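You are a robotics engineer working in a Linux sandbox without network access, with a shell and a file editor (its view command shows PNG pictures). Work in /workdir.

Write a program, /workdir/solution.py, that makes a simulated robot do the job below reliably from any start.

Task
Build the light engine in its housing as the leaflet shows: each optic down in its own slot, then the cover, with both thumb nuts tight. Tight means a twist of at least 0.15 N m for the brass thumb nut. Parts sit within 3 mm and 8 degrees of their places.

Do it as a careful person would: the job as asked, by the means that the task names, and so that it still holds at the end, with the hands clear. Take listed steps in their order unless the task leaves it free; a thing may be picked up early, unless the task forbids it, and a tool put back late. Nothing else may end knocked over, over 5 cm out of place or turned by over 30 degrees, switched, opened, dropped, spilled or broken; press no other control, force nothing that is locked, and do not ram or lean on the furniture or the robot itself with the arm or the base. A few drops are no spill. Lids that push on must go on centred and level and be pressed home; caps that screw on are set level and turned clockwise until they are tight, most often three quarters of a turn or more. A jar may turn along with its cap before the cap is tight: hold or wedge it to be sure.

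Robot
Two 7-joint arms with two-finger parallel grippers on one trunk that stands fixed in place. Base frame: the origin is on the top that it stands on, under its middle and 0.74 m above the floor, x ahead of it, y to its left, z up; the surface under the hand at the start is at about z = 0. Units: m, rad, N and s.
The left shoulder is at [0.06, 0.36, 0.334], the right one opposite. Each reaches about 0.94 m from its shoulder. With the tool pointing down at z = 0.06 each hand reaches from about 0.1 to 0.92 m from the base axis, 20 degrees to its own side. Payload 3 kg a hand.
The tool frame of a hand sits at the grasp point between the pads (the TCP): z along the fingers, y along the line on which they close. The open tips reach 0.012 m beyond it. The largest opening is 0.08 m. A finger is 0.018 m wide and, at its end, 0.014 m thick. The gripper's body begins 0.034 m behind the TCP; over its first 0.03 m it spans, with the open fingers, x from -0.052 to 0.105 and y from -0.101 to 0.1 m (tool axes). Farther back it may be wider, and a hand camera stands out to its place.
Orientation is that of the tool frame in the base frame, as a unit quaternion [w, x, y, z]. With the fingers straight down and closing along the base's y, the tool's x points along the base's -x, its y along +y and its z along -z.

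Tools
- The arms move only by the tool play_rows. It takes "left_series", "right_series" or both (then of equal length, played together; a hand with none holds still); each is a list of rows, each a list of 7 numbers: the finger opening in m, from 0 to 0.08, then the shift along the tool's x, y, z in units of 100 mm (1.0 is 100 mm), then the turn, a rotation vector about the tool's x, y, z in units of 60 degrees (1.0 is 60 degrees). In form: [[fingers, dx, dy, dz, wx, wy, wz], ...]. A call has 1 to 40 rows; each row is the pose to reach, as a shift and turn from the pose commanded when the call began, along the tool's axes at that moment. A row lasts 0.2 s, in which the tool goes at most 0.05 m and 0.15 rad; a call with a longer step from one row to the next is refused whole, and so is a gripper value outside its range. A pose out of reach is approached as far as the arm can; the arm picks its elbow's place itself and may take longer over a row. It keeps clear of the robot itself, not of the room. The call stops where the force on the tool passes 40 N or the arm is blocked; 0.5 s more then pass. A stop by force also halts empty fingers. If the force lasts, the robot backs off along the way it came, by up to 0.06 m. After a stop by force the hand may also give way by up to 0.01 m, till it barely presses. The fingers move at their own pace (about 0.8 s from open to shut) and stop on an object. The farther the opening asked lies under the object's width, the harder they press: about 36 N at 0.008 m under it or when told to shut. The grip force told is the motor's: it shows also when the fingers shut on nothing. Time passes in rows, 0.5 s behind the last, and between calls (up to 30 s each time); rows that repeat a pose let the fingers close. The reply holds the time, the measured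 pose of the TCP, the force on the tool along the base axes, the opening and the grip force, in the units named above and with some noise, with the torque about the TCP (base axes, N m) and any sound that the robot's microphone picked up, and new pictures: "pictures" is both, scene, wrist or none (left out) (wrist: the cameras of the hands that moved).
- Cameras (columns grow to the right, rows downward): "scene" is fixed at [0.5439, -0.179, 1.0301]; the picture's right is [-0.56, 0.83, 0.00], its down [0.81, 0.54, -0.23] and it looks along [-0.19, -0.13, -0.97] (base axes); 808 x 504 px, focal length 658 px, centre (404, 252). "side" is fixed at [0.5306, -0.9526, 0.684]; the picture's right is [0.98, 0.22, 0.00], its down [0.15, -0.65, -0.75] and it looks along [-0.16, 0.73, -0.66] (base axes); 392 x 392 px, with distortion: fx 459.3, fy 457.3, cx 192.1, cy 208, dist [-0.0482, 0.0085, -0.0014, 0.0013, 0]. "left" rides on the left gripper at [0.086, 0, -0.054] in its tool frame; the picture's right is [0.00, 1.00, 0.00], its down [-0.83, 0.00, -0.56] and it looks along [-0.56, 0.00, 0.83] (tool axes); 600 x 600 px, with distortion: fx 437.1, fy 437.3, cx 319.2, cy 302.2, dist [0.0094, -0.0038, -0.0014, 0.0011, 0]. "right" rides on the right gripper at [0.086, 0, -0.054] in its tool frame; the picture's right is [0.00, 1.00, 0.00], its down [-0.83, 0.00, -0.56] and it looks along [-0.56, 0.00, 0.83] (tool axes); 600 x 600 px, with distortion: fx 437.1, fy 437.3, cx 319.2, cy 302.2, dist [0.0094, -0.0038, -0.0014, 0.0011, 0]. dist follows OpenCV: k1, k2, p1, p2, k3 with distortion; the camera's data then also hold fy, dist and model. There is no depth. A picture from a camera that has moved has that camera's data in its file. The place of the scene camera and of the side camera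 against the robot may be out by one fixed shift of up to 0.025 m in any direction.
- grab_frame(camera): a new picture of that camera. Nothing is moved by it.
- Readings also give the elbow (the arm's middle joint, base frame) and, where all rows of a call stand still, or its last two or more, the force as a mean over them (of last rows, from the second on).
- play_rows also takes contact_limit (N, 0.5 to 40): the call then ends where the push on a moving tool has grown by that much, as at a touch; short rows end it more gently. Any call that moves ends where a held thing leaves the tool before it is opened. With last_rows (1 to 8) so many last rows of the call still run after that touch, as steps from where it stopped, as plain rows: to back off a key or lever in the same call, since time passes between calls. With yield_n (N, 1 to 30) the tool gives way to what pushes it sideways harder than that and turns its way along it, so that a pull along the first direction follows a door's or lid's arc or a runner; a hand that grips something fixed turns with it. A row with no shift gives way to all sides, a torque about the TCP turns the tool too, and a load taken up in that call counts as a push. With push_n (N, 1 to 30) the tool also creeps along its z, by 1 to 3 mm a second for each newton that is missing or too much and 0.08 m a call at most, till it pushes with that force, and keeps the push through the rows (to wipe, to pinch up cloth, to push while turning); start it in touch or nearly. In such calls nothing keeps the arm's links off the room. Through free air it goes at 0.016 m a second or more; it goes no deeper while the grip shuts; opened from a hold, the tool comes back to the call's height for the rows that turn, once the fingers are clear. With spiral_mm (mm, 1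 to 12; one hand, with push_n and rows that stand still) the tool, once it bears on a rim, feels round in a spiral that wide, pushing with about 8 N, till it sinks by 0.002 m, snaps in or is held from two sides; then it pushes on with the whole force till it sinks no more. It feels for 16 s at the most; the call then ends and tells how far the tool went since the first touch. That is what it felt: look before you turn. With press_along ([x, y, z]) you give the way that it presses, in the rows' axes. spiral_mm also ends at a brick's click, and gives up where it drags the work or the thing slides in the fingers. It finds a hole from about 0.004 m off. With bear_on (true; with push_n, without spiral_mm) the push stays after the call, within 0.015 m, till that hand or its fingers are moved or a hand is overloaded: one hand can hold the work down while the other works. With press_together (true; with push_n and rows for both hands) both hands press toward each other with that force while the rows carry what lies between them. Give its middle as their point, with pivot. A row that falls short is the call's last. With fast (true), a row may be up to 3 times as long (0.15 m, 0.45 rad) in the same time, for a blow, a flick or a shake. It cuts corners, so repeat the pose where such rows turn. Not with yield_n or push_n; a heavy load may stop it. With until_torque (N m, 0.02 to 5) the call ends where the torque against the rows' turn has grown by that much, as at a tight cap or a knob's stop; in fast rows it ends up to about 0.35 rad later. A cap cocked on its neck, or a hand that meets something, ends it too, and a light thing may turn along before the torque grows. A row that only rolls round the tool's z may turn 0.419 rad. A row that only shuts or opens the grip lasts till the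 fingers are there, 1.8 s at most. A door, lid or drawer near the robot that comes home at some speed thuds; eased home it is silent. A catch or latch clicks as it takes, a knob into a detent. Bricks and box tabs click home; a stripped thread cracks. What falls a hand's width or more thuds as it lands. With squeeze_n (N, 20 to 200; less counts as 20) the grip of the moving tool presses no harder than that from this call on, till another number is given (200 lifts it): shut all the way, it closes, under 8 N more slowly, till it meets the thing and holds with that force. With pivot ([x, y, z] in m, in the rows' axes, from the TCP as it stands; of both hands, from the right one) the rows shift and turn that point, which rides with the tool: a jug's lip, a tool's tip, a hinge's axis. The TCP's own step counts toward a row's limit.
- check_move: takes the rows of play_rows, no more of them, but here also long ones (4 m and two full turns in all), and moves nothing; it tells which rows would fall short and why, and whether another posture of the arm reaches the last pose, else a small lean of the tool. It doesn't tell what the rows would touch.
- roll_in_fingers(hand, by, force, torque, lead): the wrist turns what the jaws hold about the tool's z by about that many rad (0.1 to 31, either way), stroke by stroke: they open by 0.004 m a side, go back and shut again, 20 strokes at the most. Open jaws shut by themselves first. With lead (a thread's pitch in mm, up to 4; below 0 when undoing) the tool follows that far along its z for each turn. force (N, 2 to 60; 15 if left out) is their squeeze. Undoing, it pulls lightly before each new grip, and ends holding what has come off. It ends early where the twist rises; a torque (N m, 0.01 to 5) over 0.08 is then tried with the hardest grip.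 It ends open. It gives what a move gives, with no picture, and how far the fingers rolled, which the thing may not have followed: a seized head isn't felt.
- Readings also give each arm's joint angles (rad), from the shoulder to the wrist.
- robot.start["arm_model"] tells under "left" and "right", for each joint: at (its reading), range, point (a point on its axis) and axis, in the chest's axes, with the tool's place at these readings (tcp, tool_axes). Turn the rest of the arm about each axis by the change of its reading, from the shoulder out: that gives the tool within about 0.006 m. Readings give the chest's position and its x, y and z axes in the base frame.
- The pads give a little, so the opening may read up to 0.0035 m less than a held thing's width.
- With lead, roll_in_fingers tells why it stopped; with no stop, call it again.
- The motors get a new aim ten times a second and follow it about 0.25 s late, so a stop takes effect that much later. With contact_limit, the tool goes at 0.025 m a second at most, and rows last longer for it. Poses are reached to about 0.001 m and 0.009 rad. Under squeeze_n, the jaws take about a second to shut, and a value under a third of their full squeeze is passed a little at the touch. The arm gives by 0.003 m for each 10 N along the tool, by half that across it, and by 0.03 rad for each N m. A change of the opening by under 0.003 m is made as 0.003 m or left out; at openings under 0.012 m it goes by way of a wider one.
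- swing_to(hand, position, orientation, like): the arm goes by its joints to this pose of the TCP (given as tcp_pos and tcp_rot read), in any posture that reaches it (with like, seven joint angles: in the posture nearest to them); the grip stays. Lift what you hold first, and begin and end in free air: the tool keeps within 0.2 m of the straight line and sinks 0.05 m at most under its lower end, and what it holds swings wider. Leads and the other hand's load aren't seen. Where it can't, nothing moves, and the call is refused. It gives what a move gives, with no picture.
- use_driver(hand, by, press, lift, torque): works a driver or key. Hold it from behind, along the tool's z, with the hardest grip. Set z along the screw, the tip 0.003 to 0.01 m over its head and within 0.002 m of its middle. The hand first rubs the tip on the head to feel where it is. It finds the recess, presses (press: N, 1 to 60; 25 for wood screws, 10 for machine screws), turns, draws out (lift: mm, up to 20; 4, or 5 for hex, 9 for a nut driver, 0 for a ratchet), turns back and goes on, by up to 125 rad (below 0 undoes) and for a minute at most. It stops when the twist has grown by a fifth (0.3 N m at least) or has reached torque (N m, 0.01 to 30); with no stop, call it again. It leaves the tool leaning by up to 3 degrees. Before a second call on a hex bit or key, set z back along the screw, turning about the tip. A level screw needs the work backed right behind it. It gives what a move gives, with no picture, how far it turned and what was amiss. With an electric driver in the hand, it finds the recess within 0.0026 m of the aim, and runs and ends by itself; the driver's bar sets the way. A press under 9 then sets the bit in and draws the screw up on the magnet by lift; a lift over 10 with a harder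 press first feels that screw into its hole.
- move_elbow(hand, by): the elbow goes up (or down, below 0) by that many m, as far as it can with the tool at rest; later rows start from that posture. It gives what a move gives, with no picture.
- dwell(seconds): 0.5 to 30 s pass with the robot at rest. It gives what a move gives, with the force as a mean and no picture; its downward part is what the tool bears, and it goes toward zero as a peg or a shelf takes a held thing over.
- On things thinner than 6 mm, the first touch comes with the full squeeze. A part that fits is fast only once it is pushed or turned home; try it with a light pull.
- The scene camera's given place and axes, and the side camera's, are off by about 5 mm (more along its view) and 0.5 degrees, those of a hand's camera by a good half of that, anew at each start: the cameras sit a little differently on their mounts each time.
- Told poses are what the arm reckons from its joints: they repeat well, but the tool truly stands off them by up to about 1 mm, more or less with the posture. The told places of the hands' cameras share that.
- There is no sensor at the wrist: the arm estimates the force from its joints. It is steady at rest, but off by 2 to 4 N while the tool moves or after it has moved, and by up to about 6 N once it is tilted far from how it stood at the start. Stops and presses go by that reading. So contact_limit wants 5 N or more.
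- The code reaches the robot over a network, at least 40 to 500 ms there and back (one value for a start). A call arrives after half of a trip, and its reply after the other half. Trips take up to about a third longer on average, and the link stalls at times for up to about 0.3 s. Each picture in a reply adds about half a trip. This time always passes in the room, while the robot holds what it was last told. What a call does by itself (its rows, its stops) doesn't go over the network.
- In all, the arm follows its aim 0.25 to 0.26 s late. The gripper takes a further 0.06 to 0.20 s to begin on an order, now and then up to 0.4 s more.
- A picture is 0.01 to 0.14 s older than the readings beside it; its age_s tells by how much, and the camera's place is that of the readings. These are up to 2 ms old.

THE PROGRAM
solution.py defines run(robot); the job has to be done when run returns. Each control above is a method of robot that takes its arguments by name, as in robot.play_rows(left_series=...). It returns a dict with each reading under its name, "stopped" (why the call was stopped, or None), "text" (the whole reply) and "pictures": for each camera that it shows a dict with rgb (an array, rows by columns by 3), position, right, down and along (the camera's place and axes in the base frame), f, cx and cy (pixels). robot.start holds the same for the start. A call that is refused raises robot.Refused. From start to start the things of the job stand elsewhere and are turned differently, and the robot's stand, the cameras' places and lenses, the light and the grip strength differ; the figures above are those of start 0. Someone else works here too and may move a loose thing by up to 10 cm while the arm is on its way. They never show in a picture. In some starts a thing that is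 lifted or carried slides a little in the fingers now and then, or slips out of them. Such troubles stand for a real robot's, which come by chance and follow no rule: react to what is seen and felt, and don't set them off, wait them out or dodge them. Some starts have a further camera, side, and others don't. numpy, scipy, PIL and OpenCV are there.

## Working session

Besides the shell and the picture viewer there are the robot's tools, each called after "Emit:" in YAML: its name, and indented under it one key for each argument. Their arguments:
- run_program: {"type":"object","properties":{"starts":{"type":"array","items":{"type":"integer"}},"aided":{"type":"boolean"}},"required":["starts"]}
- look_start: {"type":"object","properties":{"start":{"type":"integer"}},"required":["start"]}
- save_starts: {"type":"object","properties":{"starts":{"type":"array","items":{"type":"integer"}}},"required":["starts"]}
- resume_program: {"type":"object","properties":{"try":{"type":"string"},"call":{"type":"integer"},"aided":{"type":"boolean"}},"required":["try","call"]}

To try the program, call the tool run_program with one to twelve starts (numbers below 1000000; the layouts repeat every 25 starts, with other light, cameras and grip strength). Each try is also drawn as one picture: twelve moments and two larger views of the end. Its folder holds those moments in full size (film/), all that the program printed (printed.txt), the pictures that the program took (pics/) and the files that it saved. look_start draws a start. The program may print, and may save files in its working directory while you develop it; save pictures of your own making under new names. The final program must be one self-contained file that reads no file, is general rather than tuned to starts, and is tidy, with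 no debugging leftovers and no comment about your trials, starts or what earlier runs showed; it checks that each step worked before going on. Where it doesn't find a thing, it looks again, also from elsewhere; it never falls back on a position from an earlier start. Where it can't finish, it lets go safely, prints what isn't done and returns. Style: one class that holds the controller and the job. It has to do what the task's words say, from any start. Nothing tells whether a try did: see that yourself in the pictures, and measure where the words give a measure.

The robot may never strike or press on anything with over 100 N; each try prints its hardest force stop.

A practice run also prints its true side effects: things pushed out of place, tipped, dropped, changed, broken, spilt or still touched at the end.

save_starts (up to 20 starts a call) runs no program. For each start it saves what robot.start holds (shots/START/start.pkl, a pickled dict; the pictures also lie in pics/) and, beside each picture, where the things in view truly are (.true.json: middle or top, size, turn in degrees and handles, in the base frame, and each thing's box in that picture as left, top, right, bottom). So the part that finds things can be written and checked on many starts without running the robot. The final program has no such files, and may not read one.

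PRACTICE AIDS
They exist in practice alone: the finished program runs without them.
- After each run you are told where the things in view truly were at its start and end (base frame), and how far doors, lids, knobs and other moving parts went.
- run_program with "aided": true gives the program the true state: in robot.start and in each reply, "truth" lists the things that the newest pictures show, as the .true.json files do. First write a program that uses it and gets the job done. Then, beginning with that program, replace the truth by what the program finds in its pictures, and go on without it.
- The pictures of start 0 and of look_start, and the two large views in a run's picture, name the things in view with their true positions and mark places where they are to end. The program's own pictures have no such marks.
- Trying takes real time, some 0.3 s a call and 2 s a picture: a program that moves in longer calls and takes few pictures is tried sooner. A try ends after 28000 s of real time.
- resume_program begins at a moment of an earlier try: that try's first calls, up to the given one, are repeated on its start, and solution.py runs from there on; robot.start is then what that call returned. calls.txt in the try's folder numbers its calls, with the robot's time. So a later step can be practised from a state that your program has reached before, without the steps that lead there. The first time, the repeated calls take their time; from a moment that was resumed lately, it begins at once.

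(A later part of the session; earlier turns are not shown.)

```bash
cd /workdir && wc -l src/*.py && cat src/f_job.py | sed -n 1,420p
```

```text
   186 src/a_geom.py
   238 src/b_shapes.py
   411 src/c_vision.py
   254 src/d_arm.py
   368 src/e_ctrl.py
   513 src/f_job.py
  1970 total
    # -------- finding what is lost

    @staticmethod
    def lose(part, *guesses):
        """Strikes a part off the map; the guesses are poses to try first, the likeliest in front."""
        part.guesses, part.pose, part.holder, part.place = list(guesses), None, None, None

    def look_round(self, target, range_, twists):
        """Takes up to three pictures of a point from different sides."""
        wishes = [(range_, 10, twist) for twist in twists]
        wishes += [(range_ + 60, CAMERA_TILT, 0), (range_ + 130, 10, -60), (range_ + 130, 10, 60)]
        arms, views = sorted(self.arms, key=lambda arm: arm is not self.active), []
        for arm, wish in product(arms, wishes):
            poses = [pose for pose in self.view_poses(arm, target, *wish)
                     if all(distance(pose @ HAND_CAMERA, view.frame) > 50 for view in views)]
            if poses and len(views) < 2:
                self.calibrate(arm)
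            if arm.calibrated:
                views += filter(None, [self.look_from(arm, poses)])
            if len(views) == 3:
                break
        return views

    def sight_rack(self, views):
        found = fit(views, self.form_of(self.rack), self.rack.pose, (2, 2, .5, 0, 0, 1),
                    self.clutter(self.rack, *self.riders(self.rack)))
        log("rack", found.support, found.count, found.pose)  #DEV
        if found.count > 150:
            self.put(self.rack, found.pose if found.support > .55 else None)

    def unexplained(self, views, form):
        """The views, for seeking a shape, without what the map accounts for."""
        hollow = [self.housing, self.rack, *(part for part in self.parts if part.name == "cover")]
        unlike = [part for part in self.parts if not same_hue(part.form.tint, form.tint)]
        boxes = self.clutter(), self.clutter(*hollow), self.clutter(*hollow, *unlike)
        return [masked(view, form, *boxes) for view in views]

    def examine(self, part, centre):
        """Seeks a part, lying any way, round a spot; a find has to hold in three more pictures."""
        form, range_ = part.form, 200 + .6 * np.ptp(part.form.points)
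        views = self.look_round(centre, range_, (-100, 0, 100))
        if views and self.rack.pose is not None:
            self.sight_rack(views)
        views, covered = self.unexplained(views, form), joined([self.clutter(), self.body(*self.arms)])
        guesses = [pose for pose in part.guesses if norm((pose[:3, 3] - centre)[:2]) < 200]
        found = settle(views, form, guesses, covered)
        if views and (self.failures or found.share < .75):
            found = settle(views, form, guesses + any_poses(views, form, centre, covered), covered)
            log("candidate", part.name, len(views), found.share, found.proof, found.pose)  #DEV
            if found.share > .45:
                closer = self.look_round(carry(found.pose, form.middle), range_ - 40, (130, 40, -50))
                views += self.unexplained(closer, form)
                found = settle(views, form, [found.pose], covered)
        log("examined", part.name, len(views), found.share, found.proof, found.pose)  #DEV
        if convincing(form, found) and found.proof > 15:
            level_barrel = part.name == "objective" and abs(found.pose[2, 2]) > .9
            self.put_found(part, right_way_up(views, form, found.pose) if level_barrel else found.pose)

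    def put_found(self, part, pose):
        """Enters a part into the map: in its holder or a slot if it sits there, else as it lies."""
        if part.name in PLATES and "panel" not in part.name and part.guesses:
            pose = top_foremost(part.form, pose, part.guesses[0])
        if not part.form.period:
            pose = pose @ turn("z", np.degrees(np.arctan2(-pose[2, 0], pose[2, 1])))
        flat = flat_poses(part.form, pose, self.clutter(part))
        part.pose = next((rest for rest in flat if sits_at(part, pose, rest)), pose)
        has_holder = part.home is not None and self.rack.pose is not None
        if has_holder and sits_at(part, pose, self.rack.pose @ part.home):
            part.pose, part.holder = self.rack.pose @ part.home, part.home
        for name, place in self.undone():
            if name == part.name != "nut" and sits_at(part, pose, self.housing.pose @ place):
                part.pose, part.place = self.housing.pose @ place, place
        part.exact = True

    def find(self, thing):
        """Seeks a thing where it was last, then from high up, then spot by spot from close by."""
        last = thing.guesses[0] if thing.guesses else self.housing.pose
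        x, y, _ = carry(inv(self.housing.pose) @ last, thing.form.middle)
        steps = sorted(product(range(-1000, 1001, 200), repeat=2), key=norm)
        spots = [carry(self.housing.pose, (x + dx, y + dy, 15)) for dx, dy in steps
                 if thing is not self.rack and (dx == dy == 0 or -680 < x + dx < 520 and -260 < y + dy < 340)]
        if spots and thing.guesses:
            self.examine(thing, spots[0])
        if thing.pose is None:
            self.search(last[:3, 3])
            if thing.pose is not None and thing.guesses:
                spots.insert(0, carry(thing.pose, thing.form.middle))
                self.lose(thing, *thing.guesses, thing.pose)
        for spot in spots:
            if thing.pose is None:
                self.examine(thing, spot)
        if thing.pose is None:
            raise LookupError(f"the {thing.name} is not to be found")

    # -------- planning

    def takes(self, part, pose, grips, leeway=0.0, ignored=()):
        """Those grips with which an arm can get at a part in a pose; leeway cuts the margins."""
        for arm in self.arms:
            gap_at, twist = self.room(arm, part, *self.arms, *ignored), polar(arm, arm.pose)[3]
            bother = 10 * (arm is not self.active) + 30 * (not arm.calibrated)
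            for grip in grips:
                tool = pose @ grip.pose
                cost = bother + grip.cost + effort(arm, tool, grip.width, gap_at, leeway)
                if cost < np.inf:
                    cost += sum(4 + 10 * (angle(tool, failed.tool) < 10)
                                for failed in self.failures if failed.arm is arm)
                    yield Record(cost=cost + .01 * abs(polar(arm, tool)[3] - twist), arm=arm, part=part,
                                 grip=grip, tool=tool, gap_at=gap_at, margin=1.2 if leeway else 6)

    def within(self, take):
        """Tells whether a take differs from all those that proved to be beyond reach."""
        return all(angle(other.tool, take.tool) + distance(other.tool, take.tool) >= 1.6 * take.margin
                   for other in self.beyond if other.arm is take.arm and other.margin == take.margin)

    def options(self, takes, goals):
        """The takes, each with the two goals at which it can leave the part most easily."""
        fitting = (take for take in filter(self.within, takes)
                   if goals and above_table(goals[0] @ take.grip.pose, take.grip.width + 6))
        for take in islice(fitting, 150):
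            arm, grip = take.arm, take.grip
            # A nut is best set on with the wrist in the middle of its range, ready to roll.
            wrist, weight = (0, .1) if take.part.name == "nut" else (polar(arm, take.tool)[3:], .03)
            costs = [take.cost + effort(arm, goal @ grip.pose, grip.width, take.gap_at)
                     + weight * norm(polar(arm, goal @ grip.pose)[3:] - wrist) for goal in goals]
            for index in np.argsort(costs)[:2]:
                if costs[index] < np.inf:
                    yield Record(**{**vars(take), "cost": costs[index], "goal": goals[index]})

    def plan(self, takes, goals):
        """The easiest option that has free ways to the part and on to its goal, with reach to spare."""
        tried = []
        for plan in filter(self.within, sorted(self.options(takes, goals), key=lambda option: option.cost)):
            arm, part, grip, take, put = plan.arm, plan.part, plan.grip, plan.tool, plan.goal @ plan.grip.pose
            if len(tried) == 20 or any(angle(other.tool, take) + angle(other.goal, plan.goal) < 10
                                       for other in tried if other.arm is arm):
                continue
            self.take_over(arm)
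            gap_at = self.room(arm, part)
            ready, clear = take @ shift(z=-STAND_OFF), put @ shift(z=-STAND_OFF)
            lifted, hover = shift(z=LIFT) @ take, shift(z=LIFT) @ put
            legs = [self.way_to(arm, ready), between(ready, take), *around(take, plan.margin),
                    between(take, lifted)]
            if not self.in_reach(arm, *legs):
                self.beyond.append(plan)
                continue
            tried.append(plan)
            legs += [route(arm, lifted, hover, lambda pose: gap_at(pose, grip.width, part, inv(grip.pose))),
                     between(hover, put), *around(put, 6), between(put, clear)]
            if self.in_reach(arm, *legs):
                log("option", arm.side, part.name, plan.cost, ps(grip.pose), grip.width, polar(arm, take).round().astype(int).tolist(), polar(arm, put).round().astype(int).tolist())  #DEV
                plan.way = legs[0]
                plan.spare = 24 if min(gap_at(take, grip.width + wider) for wider in (6, 24)) > 6 else 6
                plan.spare = plan.spare if above_table(take, grip.width + plan.spare) else 6
                return plan
        return None

    def free_spots(self, part, rest):
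        """Places on the bench, handy for an arm, each with the part's poses that fit there."""
        others = joined([self.clutter(part), self.body(*self.arms), self.bounds()])
        spots = carry(self.housing.pose, list(product(range(-420, 301, 30), range(-180, 241, 30), [0])))
        ranked = []
        for x, y, _ in spots:
            awkward = abs(norm((x, y) - self.main.shoulder[:2]) - 470) + 2 * max(280 - norm((x, y)), 0)
            free = clearance((shift(x, y, 110)[None], np.array([[5, 5, 110]])), others, 70)
            ranked.append((.1 * norm((x, y) - self.housing.pose[:2, 3]) + .2 * awkward - free, x, y))
        chosen = [part.pose[:2, 3]]
        for _, *spot in sorted(ranked):
            if all(norm(np.subtract(spot, other)) > 70 for other in chosen) and len(chosen) < 10:
                poses = [level(*spot, 0, yaw) @ rest for yaw in range(0, 360, 30)]
                poses = [pose for pose in poses if clearance(boxes_of(part.form, pose), others) > 15]
                if poses:
                    chosen.append(spot)
                    yield poses

    def shifts(self, part, grips, aims, leeway=0.0):
        """Plans that move a part to a free spot; each aim is a way to lie and a test for the pose."""
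        takes = sorted(self.takes(part, part.pose, grips, leeway), key=lambda take: take.cost)
        log("takes", part.name, leeway, len(takes))  #DEV
        for rest, serves in aims if takes else ():
            for end in tipped(part.form, rest):
                if any(above_table(end @ take.grip.pose, take.grip.width + 6) for take in takes):
                    for poses in self.free_spots(part, rest):
                        yield self.plan(takes, [pose @ inv(rest) @ end for pose in poses if serves(pose)])

    def aims(self, part, goals):
        """How to leave a part on the bench: fit to be built in, fit to be stood up, or just in the open."""
        upright, *lying = rests_of(part.form)
        yield upright, lambda pose: any(self.options(self.takes(part, pose, firm_grips(part.name)), goals))
        if slant(part.pose) > 30:
            ends = tipped(part.form, upright)
            for rest in lying:
                grips = [grip for grip in loose_grips(part.form, rest)
                         if any(above_table(end @ grip.pose, grip.width + 6) for end in ends)]
                yield rest, lambda pose: any(self.takes(part, pose, grips))
            yield from ((rest, np.any) for rest in lying)

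    def clearing(self, part, pose, grips):
        """Plans that take away what keeps the hands from a part in a pose, the easiest remedy first."""
        fixed = [other for other in self.parts if other.place is not None and other.name in ("cover", "nut")]
        others = [other for other in without(self.parts, [part, *fixed]) if other.pose is not None]
        boxes = [boxes_of(other.form, other.pose) for other in others]
        bother = np.array([30 if other.place is None else 60 for other in others])
        costs = np.full(len(others), np.inf)
        for take in filter(self.within, self.takes(part, pose, grips, ignored=others)):
            hands = (boxes_of(hand_shape(take.grip.width + wider), take.tool @ shift(z=-back))
                     for wider, back in ((0, 0), (6, 0), (6, 20)))
            swept = joined([*hands, boxes_of(part.form, shift(z=8) @ pose)])
            hinders = np.array([clearance(swept, box, 2) < 1 for box in boxes])
            costs[hinders] = np.minimum(costs[hinders], take.cost + bother @ hinders)
        for index in np.argsort(costs)[:np.sum(costs < np.inf)]:
            other = others[index]
            log("clearing", other.name, costs[index])  #DEV
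            yield from self.shifts(other, loose_grips(other.form, other.pose),
                                   [(rest, np.any) for rest in rests_of(other.form)])

    def detours(self, part, goals):
        """Plans that bring a part nearer to being built in, the most direct and gentle ones first."""
        if not any(self.takes(part, goals[0], firm_grips(part.name))):
            yield from self.clearing(part, goals[0], firm_grips(part.name))
        grips, as_it_lies = loose_grips(part.form, part.pose), [(grounded(part.form, part.pose), np.any)]
        yield from self.shifts(part, grips, self.aims(part, goals))
        yield from self.shifts(part, grips, as_it_lies, .5)
        yield from self.clearing(part, part.pose, grips)
        grips += rough_grips(part.form, part.pose) if part.form.period else []
        yield from self.shifts(part, grips, as_it_lies)
        yield from self.clearing(part, part.pose, grips)
        yield from self.shifts(part, grips, as_it_lies, 2.5)

    def plan_step(self, part, place):
        """Plans to build a part in, or else a move on the bench that leads up to that."""
        goals, self.beyond = likes_of(part, self.housing.pose @ place), []
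        plan = slant(part.pose) < 2 and self.plan(self.takes(part, part.pose, firm_grips(part.name)), goals)
        if plan:
            return plan, True
        for plan in filter(None, self.detours(part, goals)):
            return plan, False
        self.lose(part, part.pose)
        raise RuntimeError(f"no hand can get at the {part.name}")

    # -------- handling

    def approach(self, plan):
        """Goes to the part, makes sure that it is where the plan has it and measures it anew."""
        arm, part, expected = plan.arm, plan.part, plan.part.pose
        arm.gap = 80.0
        if not self.follow(arm, plan.way):
            raise RuntimeError(f"the arm was stopped on its way to the {part.name}")
        view = self.look(arm)
        if part.holder is not None:
            self.sight_rack([view])
        if part.pose is not None:
            aside, about = (.4, .7) if part.exact else (3, 3)
            slack = (aside, aside, 0, 0, 0, about if part.form.period else 0)
            found = fit([view], part.form, part.pose, slack, self.clutter(part))
            log("locate", part.name, found.support, found.count, found.pose, inv(part.pose) @ found.pose)  #DEV
            if found.support > (.35 if part.exact else .5):
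                part.pose = found.pose
            elif found.count > 25 or not part.exact:
                self.lose(part, expected)
        if part.pose is None or distance(part.pose, expected) > 6:
            raise RuntimeError(f"the {part.name} is not where it was")

    def take(self, plan):
        arm, part, grip = plan.arm, plan.part, plan.grip
        tool = part.pose @ grip.pose
        self.set_gap(arm, grip.width + plan.spare)
        self.glide(arm, tool @ shift(z=-26))
        there = self.glide(arm, tool, 3, contact_limit=TOUCH) or distance(arm.pose, tool) < 2.5
        shut = there and self.close_gently(arm, grip.width)
        log("gripped", arm.opening, arm.force, inv(tool) @ arm.pose)  #DEV
        if not (shut and grip.least - 3 < arm.opening < grip.width + 1.5):
            self.let_go(arm, grip.width + plan.spare)
            self.lose(part, part.pose)
            raise RuntimeError(f"the fingers did not close on the {part.name}")
        off = step_of(inv(arm.pose) @ tool) * (1, 0, 1, 0, 1, 0)
        arm.load, arm.held, arm.width = part, nudge(off) @ inv(grip.pose), min(arm.opening, grip.least)
        part.holder, part.exact = None, False

    def bring(self, plan):
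        """Lifts the part that has been taken and carries it over its goal."""
        arm, name = plan.arm, plan.part.name
        if not self.glide(arm, shift(z=LIFT) @ arm.pose, 5, contact_limit=2 * TOUCH) and arm.touched:
            raise RuntimeError(f"the {name} does not come free")
        if not any(self.travel(arm, shift(z=LIFT) @ plan.goal @ plan.grip.pose) for _ in range(2)):
            raise RuntimeError(f"the arm was stopped while it carried the {name}")

    def let_go(self, arm, gap):
        arm.load = arm.held = None
        self.set_gap(arm, gap)
        self.glide(arm, arm.pose @ shift(z=-STAND_OFF), 12)

    def lower(self, arm, goal, rim):
        """Lets the load down on its goal until it touches; gives the height that is left."""
        tool = goal @ inv(arm.held)
        for _ in range(3):
            poses = between(arm.pose, shift(z=arm.pose[2, 3] - tool[2, 3]) @ tool, 2)
            for height, pace in ((rim + 2, 2.5), (rim - 3, 1.2), (3, 2.5), (-1, .9)):
                if -1 <= height < poses[-1][2, 3] - tool[2, 3]:
                    poses += between(poses[-1], shift(z=height) @ tool, pace)
            self.play(arm, poses, contact_limit=TOUCH)
            *aside, height = (arm.pose - tool)[:3, 3]
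            log("lowered", height, inv(tool) @ arm.pose, arm.force, arm.joints[:4])  #DEV
            if norm(aside) < 2.5 and (arm.touched or height < 3):
                return height
            self.glide(arm, shift(z=5) @ arm.pose, 6)
        raise RuntimeError(f"the arm does not get the {arm.load.name} to its place")

    def wiggle(self, arm, radius):
        """Presses the load down lightly while moving it in small circles."""
        rock = radius * 21 / max(21, arm.load.form.points[:, 0].max())
        centre = shift(*arm.pose[:3, 3])
        rows = np.arange(12)
        ring = zip(radius * np.cos(1.05 * rows), radius * np.sin(1.05 * rows), rock * np.sin(.6 * rows))
        poses = [centre @ level(x, y, 0, yaw) @ inv(centre) @ arm.pose for x, y, yaw in ring]
        self.play(arm, poses + [arm.pose], push_n=6, press_along=(-arm.pose[2, :3]).tolist())

    def feel_rim(self, arm, goal, depth):
        """Sets the load on the rim beside its place; that tells how far it has slid in the fingers."""
        self.glide(arm, shift(z=LIFT) @ goal @ inv(arm.held), 6)
        height = self.lower(arm, goal @ shift(y=3.2), depth)
        self.glide(arm, shift(z=5) @ arm.pose, 6)
        return height

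    def sight_place(self, arm, goal):
        """Corrects a goal in the housing by how the housing shows from just above it."""
        covered = joined([self.clutter(self.housing), boxes_of(arm.load.form, arm.pose @ arm.held)])
        found = fit([self.look(arm)], HOUSING, arm.housing, (.8, .8, .5, 0, 0, .15), covered)
        log("housing", found.support, found.count, inv(goal) @ found.pose @ inv(self.housing.pose) @ goal)  #DEV
        return (found.pose if found.support > .6 else arm.housing) @ inv(self.housing.pose) @ goal

    def insert(self, arm, goal):
        """Lowers the load into its place, feeling round where it meets the rim."""
        name, depth = arm.load.name, KINDS[arm.load.name].depth
        rim = height = self.lower(arm, goal, depth)
        for radius in (1, 1.2, 0, 1, 1.7, 2.4, None):
            if height < min(2.5, depth / 2) or rim - height > max(depth - 4.5, depth / 2):
                return
            if radius is None:
                raise RuntimeError(f"the {name} does not go into its place")
            if radius:
                self.wiggle(arm, radius)
            else:
                rim = self.feel_rim(arm, goal, depth)
            height = self.lower(arm, goal, depth)

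    def tighten(self, arm, seat):
        """Runs a nut down its stud until, on the cover, it has twice withstood the fingers.

        Either the twist rises to the torque, or the firm fingers roll on and the nut sinks no more.
        """
        nut, height, stands, wrist = arm.load, THREAD_HEIGHT, 0, arm.joints[6]
        nut.pose, arm.load, arm.held = seat, None, None
        for turns in (.5, *[4.9] * 7):
            reply = self.note(self.robot.roll_in_fingers(
                hand=arm.side, by=2 * np.pi * turns, lead=THREAD_PITCH, force=20, torque=TORQUE))
            arm.gap, due = arm.opening, THREAD_PITCH * reply["fingers rolled"] / (2 * np.pi)
            found = fit([self.look(arm)], nut.form, seat @ shift(z=height), (1, 1, 2, 0, 0, 0), joined([]))
            before, height = height, found.pose[2, 3] - seat[2, 3]
            log("nut", found.support, found.count, inv(seat) @ found.pose, inv(seat) @ arm.pose, arm.joints)  #DEV
            if found.support < .5:
                raise RuntimeError("the nut is not on its stud")
            stalled = due > 1 and before - height < due / 3
            stands += height < 3 and (stalled or "rose to the torque" in str(reply["stopped"]))
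            centred = level(*seat[:2, 3], found.pose[2, 3] + NUT_PINCH, yaw_of(arm.pose @ DOWN)) @ DOWN
            back = [centred @ turn("z", share * wrist_turn(arm, wrist)) for share in np.linspace(0, 1, 41)]
            self.play(arm, between(arm.pose, centred, 3) + back, contact_limit=TOUCH)
            self.raise_elbow(arm)
            if stands == 2:
                return
        raise RuntimeError("the nut does not get tight")

    def set_down(self, arm, goal):
        """Lets the load down on the bench; a touch that comes early has to come again."""
        if self.lower(arm, goal, 0) > 2:
            self.lower(arm, goal, 0)

    def set_aside(self, plan):
        """Gets rid of a load gently: on a free spot of the bench, or else right where it is."""
        arm, part = plan.arm, plan.part
        self.glide(arm, shift(z=LIFT) @ arm.pose, 5, contact_limit=2 * TOUCH)
        rest = max(rests_of(part.form), key=lambda pose: pose[2, :3] @ (arm.pose @ arm.held)[2, :3])
        for poses in () if arm.touched else self.free_spots(part, rest):
            for option in self.options([plan], poses):
                if self.travel(arm, shift(z=LIFT) @ option.goal @ plan.grip.pose):
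                    self.set_down(arm, option.goal)
                    return
        self.glide(arm, shift(z=-arm.pose[2, 3]) @ arm.pose, 2.5, contact_limit=TOUCH)

    def check_seat(self, views, part):
        """Looks whether a part sits in its place; if that is in doubt, it counts as lost."""
        sway = min(3, 200 / np.ptp(part.form.points))
        found = fit(views, part.form, part.pose, (1.5, 1.5, 3, sway, sway, sway), self.clutter(part))
        log("seat", part.name, len(views), found.support, found.share, found.count, inv(part.pose) @ found.pose)  #DEV
        if not (convincing(part.form, found) and sits_at(part, found.pose, part.pose)):
            self.lose(part, part.pose)

    def build_in(self, arm, goal):
        seat = self.sight_place(arm, goal)
        if arm.load.name == "nut":
            self.insert(arm, seat @ shift(z=THREAD_HEIGHT))
            self.tighten(arm, seat)
        else:
            self.insert(arm, seat)

    def move(self, plan, leave):
        """Takes a part, carries it to the plan's goal and leaves it there; the hand ends empty."""
        arm, part = plan.arm, plan.part
        self.approach(plan)
        origin = part.pose
        try:
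            self.take(plan)
            if part.name != "nut" or distance(origin, plan.goal) > THREAD_HEIGHT + 1:
                self.bring(plan)
            leave(arm, plan.goal)
        except (RuntimeError, self.robot.Refused):
            if part.pose is not None:
                with suppress(RuntimeError, self.robot.Refused):
                    if arm.load:
                        self.set_aside(plan)
```

```bash
cd /workdir && sed -n 420,520p src/f_job.py
```

```text
                        self.set_aside(plan)
                below = sunk(part.form, arm.pose @ inv(plan.grip.pose), self.clutter(part))
                self.lose(part, below, origin, plan.goal)
                self.let_go(arm, max(arm.gap, plan.grip.width + 6))
            raise
        part.pose = plan.goal
        self.let_go(arm, max(arm.gap, plan.grip.width + 6))

    # -------- the job

    def advance(self, part, place):
        """Builds a part in, or brings it a step nearer to that."""
        self.unwind(self.active)
        plan, final = self.plan_step(part, place)
        arm = plan.arm
        if not arm.calibrated:
            self.calibrate(arm)
            return
        self.failures.append(plan)
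        self.move(plan, self.build_in if final else self.set_down)
        self.failures.pop()
        if not final:
            self.lose(plan.part, laid(plan.part.form, plan.goal))
            return
        part.place = place
        if part.name != "nut":
            twist, views = polar(arm, arm.pose)[3], [self.look(arm)]
            middle, range_ = carry(part.pose, part.form.middle), 140 + .7 * np.ptp(part.form.points)
            views += filter(None, [self.look_at(arm, middle, range_, 10, twist - np.copysign(70, twist))])
            self.check_seat(views, part)

    def undone(self):
        return [(name, place) for name, place in STEPS if all(part.place is not place for part in self.parts)]

    def do_step(self, name, place):
        self.failures, troubles = [], [f"the {name} was moved too often"]
        for _ in range(ATTEMPTS):
            try:
                snap(self)  #DEV
                spare = [part for part in self.parts if part.name == name and part.place is None]
                spare.sort(key=lambda part: (part.holder is not None, part.pose is None))
                for thing in self.missing():
                    wanted = thing.guesses or thing is self.rack or spare and thing is spare[0]
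                    if wanted and thing.pose is None:
                        self.find(thing)
                if any(part.place is place for part in self.parts):
                    return
                if spare[0].pose is not None and spare[0].place is None:
                    self.advance(spare[0], place)
            except (RuntimeError, self.robot.Refused) as setback:
                log("SETBACK", setback)  #DEV
                troubles.append(str(setback))
                if troubles.count(troubles[-1]) > ATTEMPTS / 3:
                    break
        raise RuntimeError(troubles[-1])

    def inspect(self):
        """Looks over all the optics once more."""
        views = self.look_round(carry(self.housing.pose, (-60, 30, 30)), 330, (-100, 0, 100))
        for part in self.parts:
            if views and part.place is not None:
                self.check_seat(views, part)

    def survey(self):
        self.find_housing()
        self.find_leaflet()
        self.calibrate(self.main)
        self.housing.pose = self.main.housing
        self.search(carry(self.housing.pose, (-60, 190, 0)))
        for t in self.things:  #DEV
            if t.holder is None: log("MAP", t.name, t.pose)  #DEV

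    def build(self):
        try:
            self.survey()
            for step in STEPS[:OPTICS]:
                log("STEP", step[0])  #DEV
                self.do_step(*step)
            self.inspect()
            for step in self.undone():
                log("STEP", step[0])  #DEV
                self.do_step(*step)
        except (RuntimeError, LookupError, self.robot.Refused) as trouble:
            log("GAVEUP", _tb.format_exc())  #DEV
            print(f"Stopped: {trouble}. Not done: {', '.join(name for name, _ in self.undone())}.")
        else:
            print("All optics sit in their slots, the cover is on and both thumb nuts are tight.")
        with suppress(self.robot.Refused):
            if self.active:
                self.park(self.active)


def run(robot):
    LightEngineBuilder(robot).build()
```

```bash
cd /workdir && cat src/e_ctrl.py
```

```text
# ---------------------------------------------------------------- controller and job

TOUCH, SQUEEZE, TORQUE = 9.0, 40.0, .27
ATTEMPTS = 24
# Where along the housing a hand's camera aims to be calibrated, with its range, tilt and twist.
CALIBRATION_VIEWS = ((-50, 300, 10, -110), (30, 180, 0, -110), (-130, 200, 0, -70), (-20, 200, 34, -45),
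                     (40, 180, 0, 0), (-140, 180, 0, 0), (-50, 280, 34, 45), (-130, 180, 0, 110),
                     (20, 220, 30, 110))


def without(items, ignored):
    return [item for item in items if all(item is not other for other in ignored)]


class LightEngineBuilder:
    """Keeps a map of the bench, drives the arms through it and does the leaflet's steps."""

    def __init__(self, robot):
        self.robot = robot
        self.arms = [self.new_arm(side) for side in ("left", "right")]
        self.main = self.active = None
        self.failures, self.beyond = [], []
        self.housing = self.new_thing("housing", HOUSING)
        self.rack = self.new_thing("rack", RACK)
        self.leaflet = self.new_thing("leaflet", LEAFLET)
        self.parts = [self.new_thing(name, KINDS[name].shape, holder) for name, holder in HOLDERS]
        self.parts += [self.new_thing(name, KINDS[name].shape)
                       for name in ("cover", "objective", "prism", "nut", "nut")]
        self.things = [self.housing, self.leaflet, self.rack, *self.parts]
        self.note(robot.start)

    def new_arm(self, side):
        model = self.robot.start["arm_model"][side]
        x, y, _ = np.subtract(model["tcp"], model["point"][0])
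        middle, sense = np.mean(model["range"][6]), np.sign(model["axis"][6][2])
        return Record(side=side, plain=unrolled(model["at"]), bearing=np.degrees(np.arctan2(y, x)),
                      gap=80.0, touched=False, load=None, held=None, width=0.0, by_wall=False,
                      error=np.eye(4), table=None, calibrated=False, housing=None,
                      shoulder=1000 * np.add(self.robot.start["chest position"], model["point"][0]),
                      wrist_middle=middle, wrist_sense=sense, twist=np.degrees(middle) * sense)

    @staticmethod
    def new_thing(name, form, holder=None):
        """pose is None while the thing is not found; place is set once it is built in."""
        return Record(name=name, form=form, home=holder, holder=holder, pose=None, place=None,
                      exact=holder is not None, guesses=[])

    # -------- the map

    def clutter(self, *ignored):
        things = without(self.things, [*ignored, *(arm.load for arm in self.arms)])
        return joined(boxes_of(thing.form, thing.pose) for thing in things if thing.pose is not None)

    def body(self, *ignored):
        return joined([boxes_of(MAST, np.eye(4)),
                       *(boxes_of(ARM_BASE, shift(*arm.shoulder[:2])) for arm in self.arms),
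                       *(arm_boxes(arm, arm.pose, 80, arm.elbow) for arm in without(self.arms, ignored))])

    def bounds(self):
        return joined([] if self.housing.pose is None else [boxes_of(OUT_OF_BOUNDS, self.housing.pose)])

    def room(self, arm, *ignored):
        """Gives a function that tells the least gap around the arm and its load at a pose."""
        lost = [boxes_of(thing.form, thing.guesses[0]) for thing in self.missing() if thing.guesses]
        things, body = joined([self.clutter(*ignored), self.bounds(), *lost]), self.body(arm, *ignored)

        def gap_at(pose, gap, load=None, held=None):
            frames, halves = boxes_of(hand_shape(gap), pose)
            loads = [boxes_of(load.form, shift(z=-sag) @ pose @ held) for sag in (0, SLIDE) if load]
            hand = joined([(frames, halves), *loads])
            return min(clearance(joined([hand, link_boxes(arm, pose)]), things, 15),
                       clearance(hand, body, 18) - 3, lowest(hand[0][FINGER_BOXES:], hand[1][FINGER_BOXES:]))

        return gap_at

    # -------- moving

    def note(self, reply):
        for arm in self.arms:
            w, *xyz = reply[f"{arm.side}_tcp_rot"]
            arm.pose = shift(*1000 * np.array(reply[f"{arm.side}_tcp_pos"]))
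            arm.pose[:3, :3] = Rotation.from_quat([*xyz, w]).as_matrix()
            arm.opening = 1000 * reply[f"{arm.side}_finger_gap"]
            arm.elbow = 1000 * np.array(reply[f"{arm.side}_elbow"])
            arm.joints = reply[f"{arm.side}_joint angles"]
            arm.force = np.array(reply[f"{arm.side}_wrist_force"])
        return reply

    @staticmethod
    def series(arm, poses):
        rows, spin = [], np.zeros(3)
        for pose in poses:
            step = step_of(inv(arm.pose) @ pose)
            spin = min(step[3:], step[3:] - 360 * unit(step[3:]), key=lambda same: norm(same - spin))
            rows.append(np.r_[arm.gap / 1000, step[:3] / 100, spin / 60].tolist())
        return {f"{arm.side}_series": rows}

    def play(self, arm, poses, **options):
        """Runs through the poses and comes to rest; tells whether nothing stopped the arm."""
        for first in range(0, len(poses), 30):
            some = poses[first:first + 30]
            rows = between(arm.pose, some[0]) + some[1:] + some[-1:]
            stopped = self.note(self.robot.play_rows(**self.series(arm, rows), **options))["stopped"] or ""
            arm.touched = "as much as was asked" in stopped or "passed its limit" in stopped
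            if arm.load and (arm.opening < max(arm.width - 3.5, 1) or "left the tool" in stopped):
                lost, arm.load = arm.load, None
                raise RuntimeError(f"the {lost.name} slipped out of the fingers")
            if "on something outside" in stopped:
                self.raise_elbow(arm)
            if stopped:
                return False
        return True

    def raise_elbow(self, arm):
        if norm(arm.elbow - posture(arm, arm.pose).elbow) > 60:
            log("elbow", arm.side, arm.joints, norm(arm.elbow - posture(arm, arm.pose).elbow), carry(inv(self.housing.pose), arm.elbow) if self.main else 0)  #DEV
            with suppress(self.robot.Refused):
                self.note(self.robot.move_elbow(hand=arm.side, by=.2))
            log("raised", arm.joints, norm(arm.elbow - posture(arm, arm.pose).elbow), arm.opening)  #DEV

    def swing(self, arm, joints):
        """Changes an arm's posture to the one nearest to the joint angles; the tool ends where it is."""
        with suppress(self.robot.Refused):
            self.note(self.robot.swing_to(
                hand=arm.side, position=(arm.pose[:3, 3] / 1000).tolist(), like=joints,
                orientation=np.roll(Rotation.from_matrix(arm.pose[:3, :3]).as_quat(), 1).tolist()))

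    def unroll(self, arm):
        """In free air, hands the roll of an upright upper arm over to the shoulder's first joint."""
        if abs(arm.joints[2]) > .5 and norm(arm.elbow - posture(arm, arm.pose).elbow) < 70:
            gap_at = self.room(arm)
            if all(gap_at(shift(z=-sag) @ arm.pose, 80, arm.load, arm.held) >= 15 for sag in (0, 30, 60)):
                log("unroll", arm.joints, polar(arm, arm.pose), _N.t); before = arm.pose  #DEV
                self.swing(arm, unrolled(arm.joints))
                log("unrolled", arm.joints, inv(before) @ arm.pose, _N.t, arm.opening)  #DEV

    def follow(self, arm, way):
        """Runs along a way; an arm that may be by the wall goes in short stretches and keeps its elbow up."""
        if arm is self.main:
            return self.play(arm, way)
        while way:
            room = clearance((shift(*arm.elbow)[None], np.ones((1, 3))), self.bounds(), 200)
            rows = int(np.clip((room - 50) / 30, 1, 5))
            if not self.play(arm, way[:rows]):
                return False
            if self.main: _N.wall = max(getattr(_N, "wall", 0), carry(inv(self.housing.pose), arm.elbow)[1])  #DEV
            way = way[rows:]
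            self.raise_elbow(arm)
            self.unroll(arm)
        return True

    def glide(self, arm, goal, pace=20.0, **options):
        return self.play(arm, between(arm.pose, goal, pace), **options)

    def set_gap(self, arm, gap, **options):
        arm.gap = float(np.clip(gap, 0, 80))
        return self.play(arm, [arm.pose], **options)

    def close_gently(self, arm, width):
        """Narrows the fingers in small steps till they meet something; squeezes unless that jams the hand."""
        free = arm.force
        for gap in np.arange(width + 3, -3, -3.1):
            if not self.set_gap(arm, gap) or norm(arm.force - free) > 2 * TOUCH:
                log("jam", gap, arm.opening, arm.force - free)  #DEV
                return False
            log("closing", gap, arm.opening, arm.force - free)  #DEV
            if arm.opening > arm.gap + 1:
                break
        return self.set_gap(arm, 0, squeeze_n=SQUEEZE)

    def in_reach(self, arm, *legs):
        """Asks the robot whether it can follow these lists of poses."""
        if not all(legs):
            return False
        every = sum(map(len, legs)) // (38 - len(legs)) + 1
        poses = [pose for leg in legs for pose in leg[::-every][::-1]]
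        try:
            return "fall short" not in self.robot.check_move(**self.series(arm, poses))["text"]
        except self.robot.Refused:
            return False

    def way_to(self, arm, goal):
        gap_at = self.room(arm)
        return route(arm, arm.pose, goal, lambda pose: gap_at(pose, round(arm.opening), arm.load, arm.held))

    def travel(self, arm, goal):
        way = self.way_to(arm, goal)
        return self.in_reach(arm, way) and self.follow(arm, way) and distance(arm.pose, goal) < 8

    def unwind(self, arm):
        """Brings an arm whose elbow has wandered round back to its plain posture."""
        if abs(arm.joints[2]) < 1 and norm(arm.elbow - posture(arm, arm.pose).elbow) < 130:
            return
        log("unwind", arm.joints, arm.elbow - posture(arm, arm.pose).elbow)  #DEV
        self.raise_elbow(arm)
        for _ in range(4):
            if self.travel(arm, from_polar(arm, (arm.bearing, 420, 380, -arm.twist, 0, 0))):
                break
            eased = shift(z=60) @ arm.pose @ turn("z", .4 * wrist_turn(arm, arm.wrist_middle))
            if self.room(arm)(eased, 80) >= 10:
                self.glide(arm, eased, 5, contact_limit=2 * TOUCH)
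            log("eased", arm.joints, arm.pose)  #DEV
        if arm.pose[2, 3] > 250:
            self.swing(arm, arm.plain)
        log("unwound", arm.joints)  #DEV

    def park(self, arm):
        """Takes an arm up and as far to its own side as the bounds allow."""
        gap_at = self.room(arm)
        for bearing, radius in product(np.sign(arm.shoulder[1]) * np.arange(60, -90, -10), (460, 330)):
            goal = from_polar(arm, (bearing, radius, 560, -arm.twist, 0, 0))
            if gap_at(goal, 80) >= 15 and (distance(arm.pose, goal) < 8 or self.travel(arm, goal)):
                return

    def take_over(self, arm):
        if self.active is not arm:
            self.active = arm
            self.park(self.other(arm))

    def other(self, arm):
        return self.arms[arm is self.arms[0]]

    # -------- seeing

    def view_of(self, picture, arm=None):
        told = shift(*1000 * np.array(picture["position"]))
        axes = np.transpose([picture["right"], picture["down"], picture["along"]])
        told[:3, :3] = Rotation.from_matrix(axes).as_matrix()
        view = Record(image=np.asarray(picture["rgb"], np.float32), told=told, frame=told,
                      fx=picture["f"], fy=picture.get("fy", picture["f"]), cx=picture["cx"], cy=picture["cy"],
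                      dist=picture.get("dist", [0] * 5), robot=self.body(arm))
        view.mask = np.zeros(view.image.shape[:2], np.float32)
        if arm:
            frames, halves = boxes_of(hand_shape(round(arm.opening)), arm.pose)
            view.robot = joined([view.robot, (frames[:FINGER_BOXES], halves[:FINGER_BOXES])])
            view.frame = told @ arm.error
        view.table = table_colour(view, joined([view.robot, self.clutter(), self.bounds()]))
        if arm:
            arm.table = view.table = view.table if arm.table is None else arm.table
        return view

    def look(self, arm):
        return self.view_of(self.robot.grab_frame(camera=arm.side)["pictures"][arm.side], arm)

    def view_poses(self, arm, target, range_, tilt=CAMERA_TILT, twist=None):
        """Free poses that look at a point, those nearest to the wished tilt and twist first."""
        twist = polar(arm, arm.pose)[3] if twist is None else twist
        gap_at, choices = self.room(arm), []
        for heading, lean in product(range(0, 360, 30), (0, -17, 17, -34)):
            pose = camera_pose(target, heading, tilt + lean, range_)
            safe = self.leaflet.pose is not None or pose[2, 3] > 290
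            if safe and strain(arm, pose) < .5 and gap_at(pose, 80) >= 15:
                cost = abs(polar(arm, pose)[3] - twist) + 4 * abs(lean) + 100 * strain(arm, pose)
                choices.append((cost, pose))
        return [pose for _, pose in sorted(choices, key=lambda choice: choice[0])]

    def look_from(self, arm, poses):
        for pose in poses[:5]:
            self.take_over(arm)
            if self.travel(arm, pose):
                return self.look(arm)
        return None

    def look_at(self, arm, *wish):
        return self.look_from(arm, self.view_poses(arm, *wish))

    def seek(self, view, thing, centre, radius):
        """Seeks a thing that stands on the bench; if the picture shows it, the map is updated."""
        form, covered, best = self.form_of(thing), self.clutter(thing, *self.riders(thing)), 0
        slack = (4, 4, 0, 0, 0, 3 if form.period else 0)
        guesses = detect(view, form, centre, radius, joined([covered, view.robot, self.bounds()]))
        for (likeness, pose), flip in product(guesses, (0, 180) if thing.name == "objective" else (0,)):
            if likeness > .4:
                found = fit([view], form, pose @ turn("z", flip), slack, covered)
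                log("seek", thing.name, likeness, found.support, found.count, ps(found.pose))  #DEV
                if found.support > .55 and found.support + likeness > max(best, 1.3):
                    best = found.support + likeness
                    self.put(thing, found.pose)
        return best > 0

    def riders(self, thing):
        return [part for part in self.parts if thing is self.rack and part.holder is not None]

    def form_of(self, thing):
        loads = [piece for part in self.riders(thing) for piece in plate_solids(part.name, part.holder)]
        return shape(thing.form.solids + loads) if loads else thing.form

    def put(self, thing, pose):
        thing.pose, thing.exact = pose, False
        for part in self.riders(thing):
            part.pose = None if pose is None else pose @ part.holder

    def missing(self):
        return [thing for thing in self.things if thing.pose is None and thing.holder is None]

    def search(self, near):
        """Looks over the bench, beginning near a point, until nothing is missing."""
        spots = carry(self.housing.pose, [(x, y, 0) for x in (-600, -340, -80, 180) for y in (-110, 190)])
        for spot in sorted(spots, key=lambda spot: norm(spot - near)):
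            if not self.missing():
                return
            view = self.look_at(self.main, spot, 470) or self.look_at(self.other(self.main), spot, 470)
            for thing in self.missing() if view else ():
                self.seek(view, thing, spot, 300)

    def find_housing(self):
        for arm in self.arms:
            self.travel(arm, from_polar(arm, (polar(arm, arm.pose)[0], 330, 560, -arm.twist, 0, 0)))
        middle = np.array([350.0, 0, 0])
        for camera in ("scene", "side"):
            if camera in self.robot.start["pictures"]:
                view = self.view_of(self.robot.grab_frame(camera=camera)["pictures"][camera])
                if self.seek(view, self.housing, middle, 600):
                    break
        else:
            if not any(self.seek(self.look(arm), self.housing, middle, 600) for arm in self.arms):
                raise RuntimeError("the housing is not to be seen")
        self.main = min(self.arms, key=lambda arm: norm(arm.shoulder - self.housing.pose[:3, 3]))
        self.other(self.main).by_wall = True
        middle = carry(self.housing.pose, HOUSING.middle)
        for twist in (None, -60, 60):
            view = self.look_at(self.main, middle, 470, CAMERA_TILT, twist)
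            if view and self.seek(view, self.housing, middle, 120):
                return
        raise RuntimeError("the housing does not show from nearby")

    def find_leaflet(self):
        views = []
        for twist in (0, -60, 60):
            for spot in carry(self.housing.pose, [(-170, 170, 0), (130, 170, 0)]):
                views += filter(None, [self.look_at(self.main, spot, 470, 17, twist)])
            if views:
                guess = detect_leaflet(views, self.housing.pose)
                found = fit(views, LEAFLET, guess, (5, 5, 3, 0, 0, 1.5), self.clutter())
                log("leaflet", len(views), found.support, found.count, inv(self.housing.pose) @ found.pose)  #DEV
                if found.support > .4:
                    self.leaflet.pose = found.pose
                    return
        raise RuntimeError("the leaflet is not to be seen")

    def calibrate(self, arm):
        """Finds how a hand's camera sits on its mount and where, by that arm's reckoning, the housing is."""
        if arm.calibrated:
            return
        doubt = np.array([3, 3, 4, .3, .3, .3, 30, 30, 1, .1, .1, 3])
        start, errors, matches = self.housing.pose, np.zeros(12), []

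        def misses(guess):
            mount, pose = nudge(guess[:6]), start @ nudge(guess[6:])
            offsets = [(project(m.view, carry(pose, m.points), m.view.told @ mount) - m.pixels) * m.normals
                       for m in matches]
            return np.concatenate([guess / doubt, .5 * np.concatenate(offsets).sum(axis=1)])

        for x, range_, tilt, twist in CALIBRATION_VIEWS:
            view = self.look_at(arm, carry(start, (x, 50, FLOOR)), range_, tilt, twist)
            if not view:
                continue
            slack = (1, 1, 1, .3, .3, .3) if len(matches) > 3 else (3, 3, 3, .3, .3, .7)
            found = fit([view], HOUSING, start @ nudge(errors[6:]), slack, self.clutter(self.housing))
            if found.support > .6:
                matches += found.matches
                errors = least_squares(misses, errors).x
                arm.error = nudge(errors[:6])
            log("cal", found.support, found.count, errors, 2 * np.std(misses(errors)))  #DEV
        if len(matches) < 3:
            raise RuntimeError("the housing does not show clearly from close by")
        arm.housing, arm.calibrated = start @ nudge(errors[6:]), True
```

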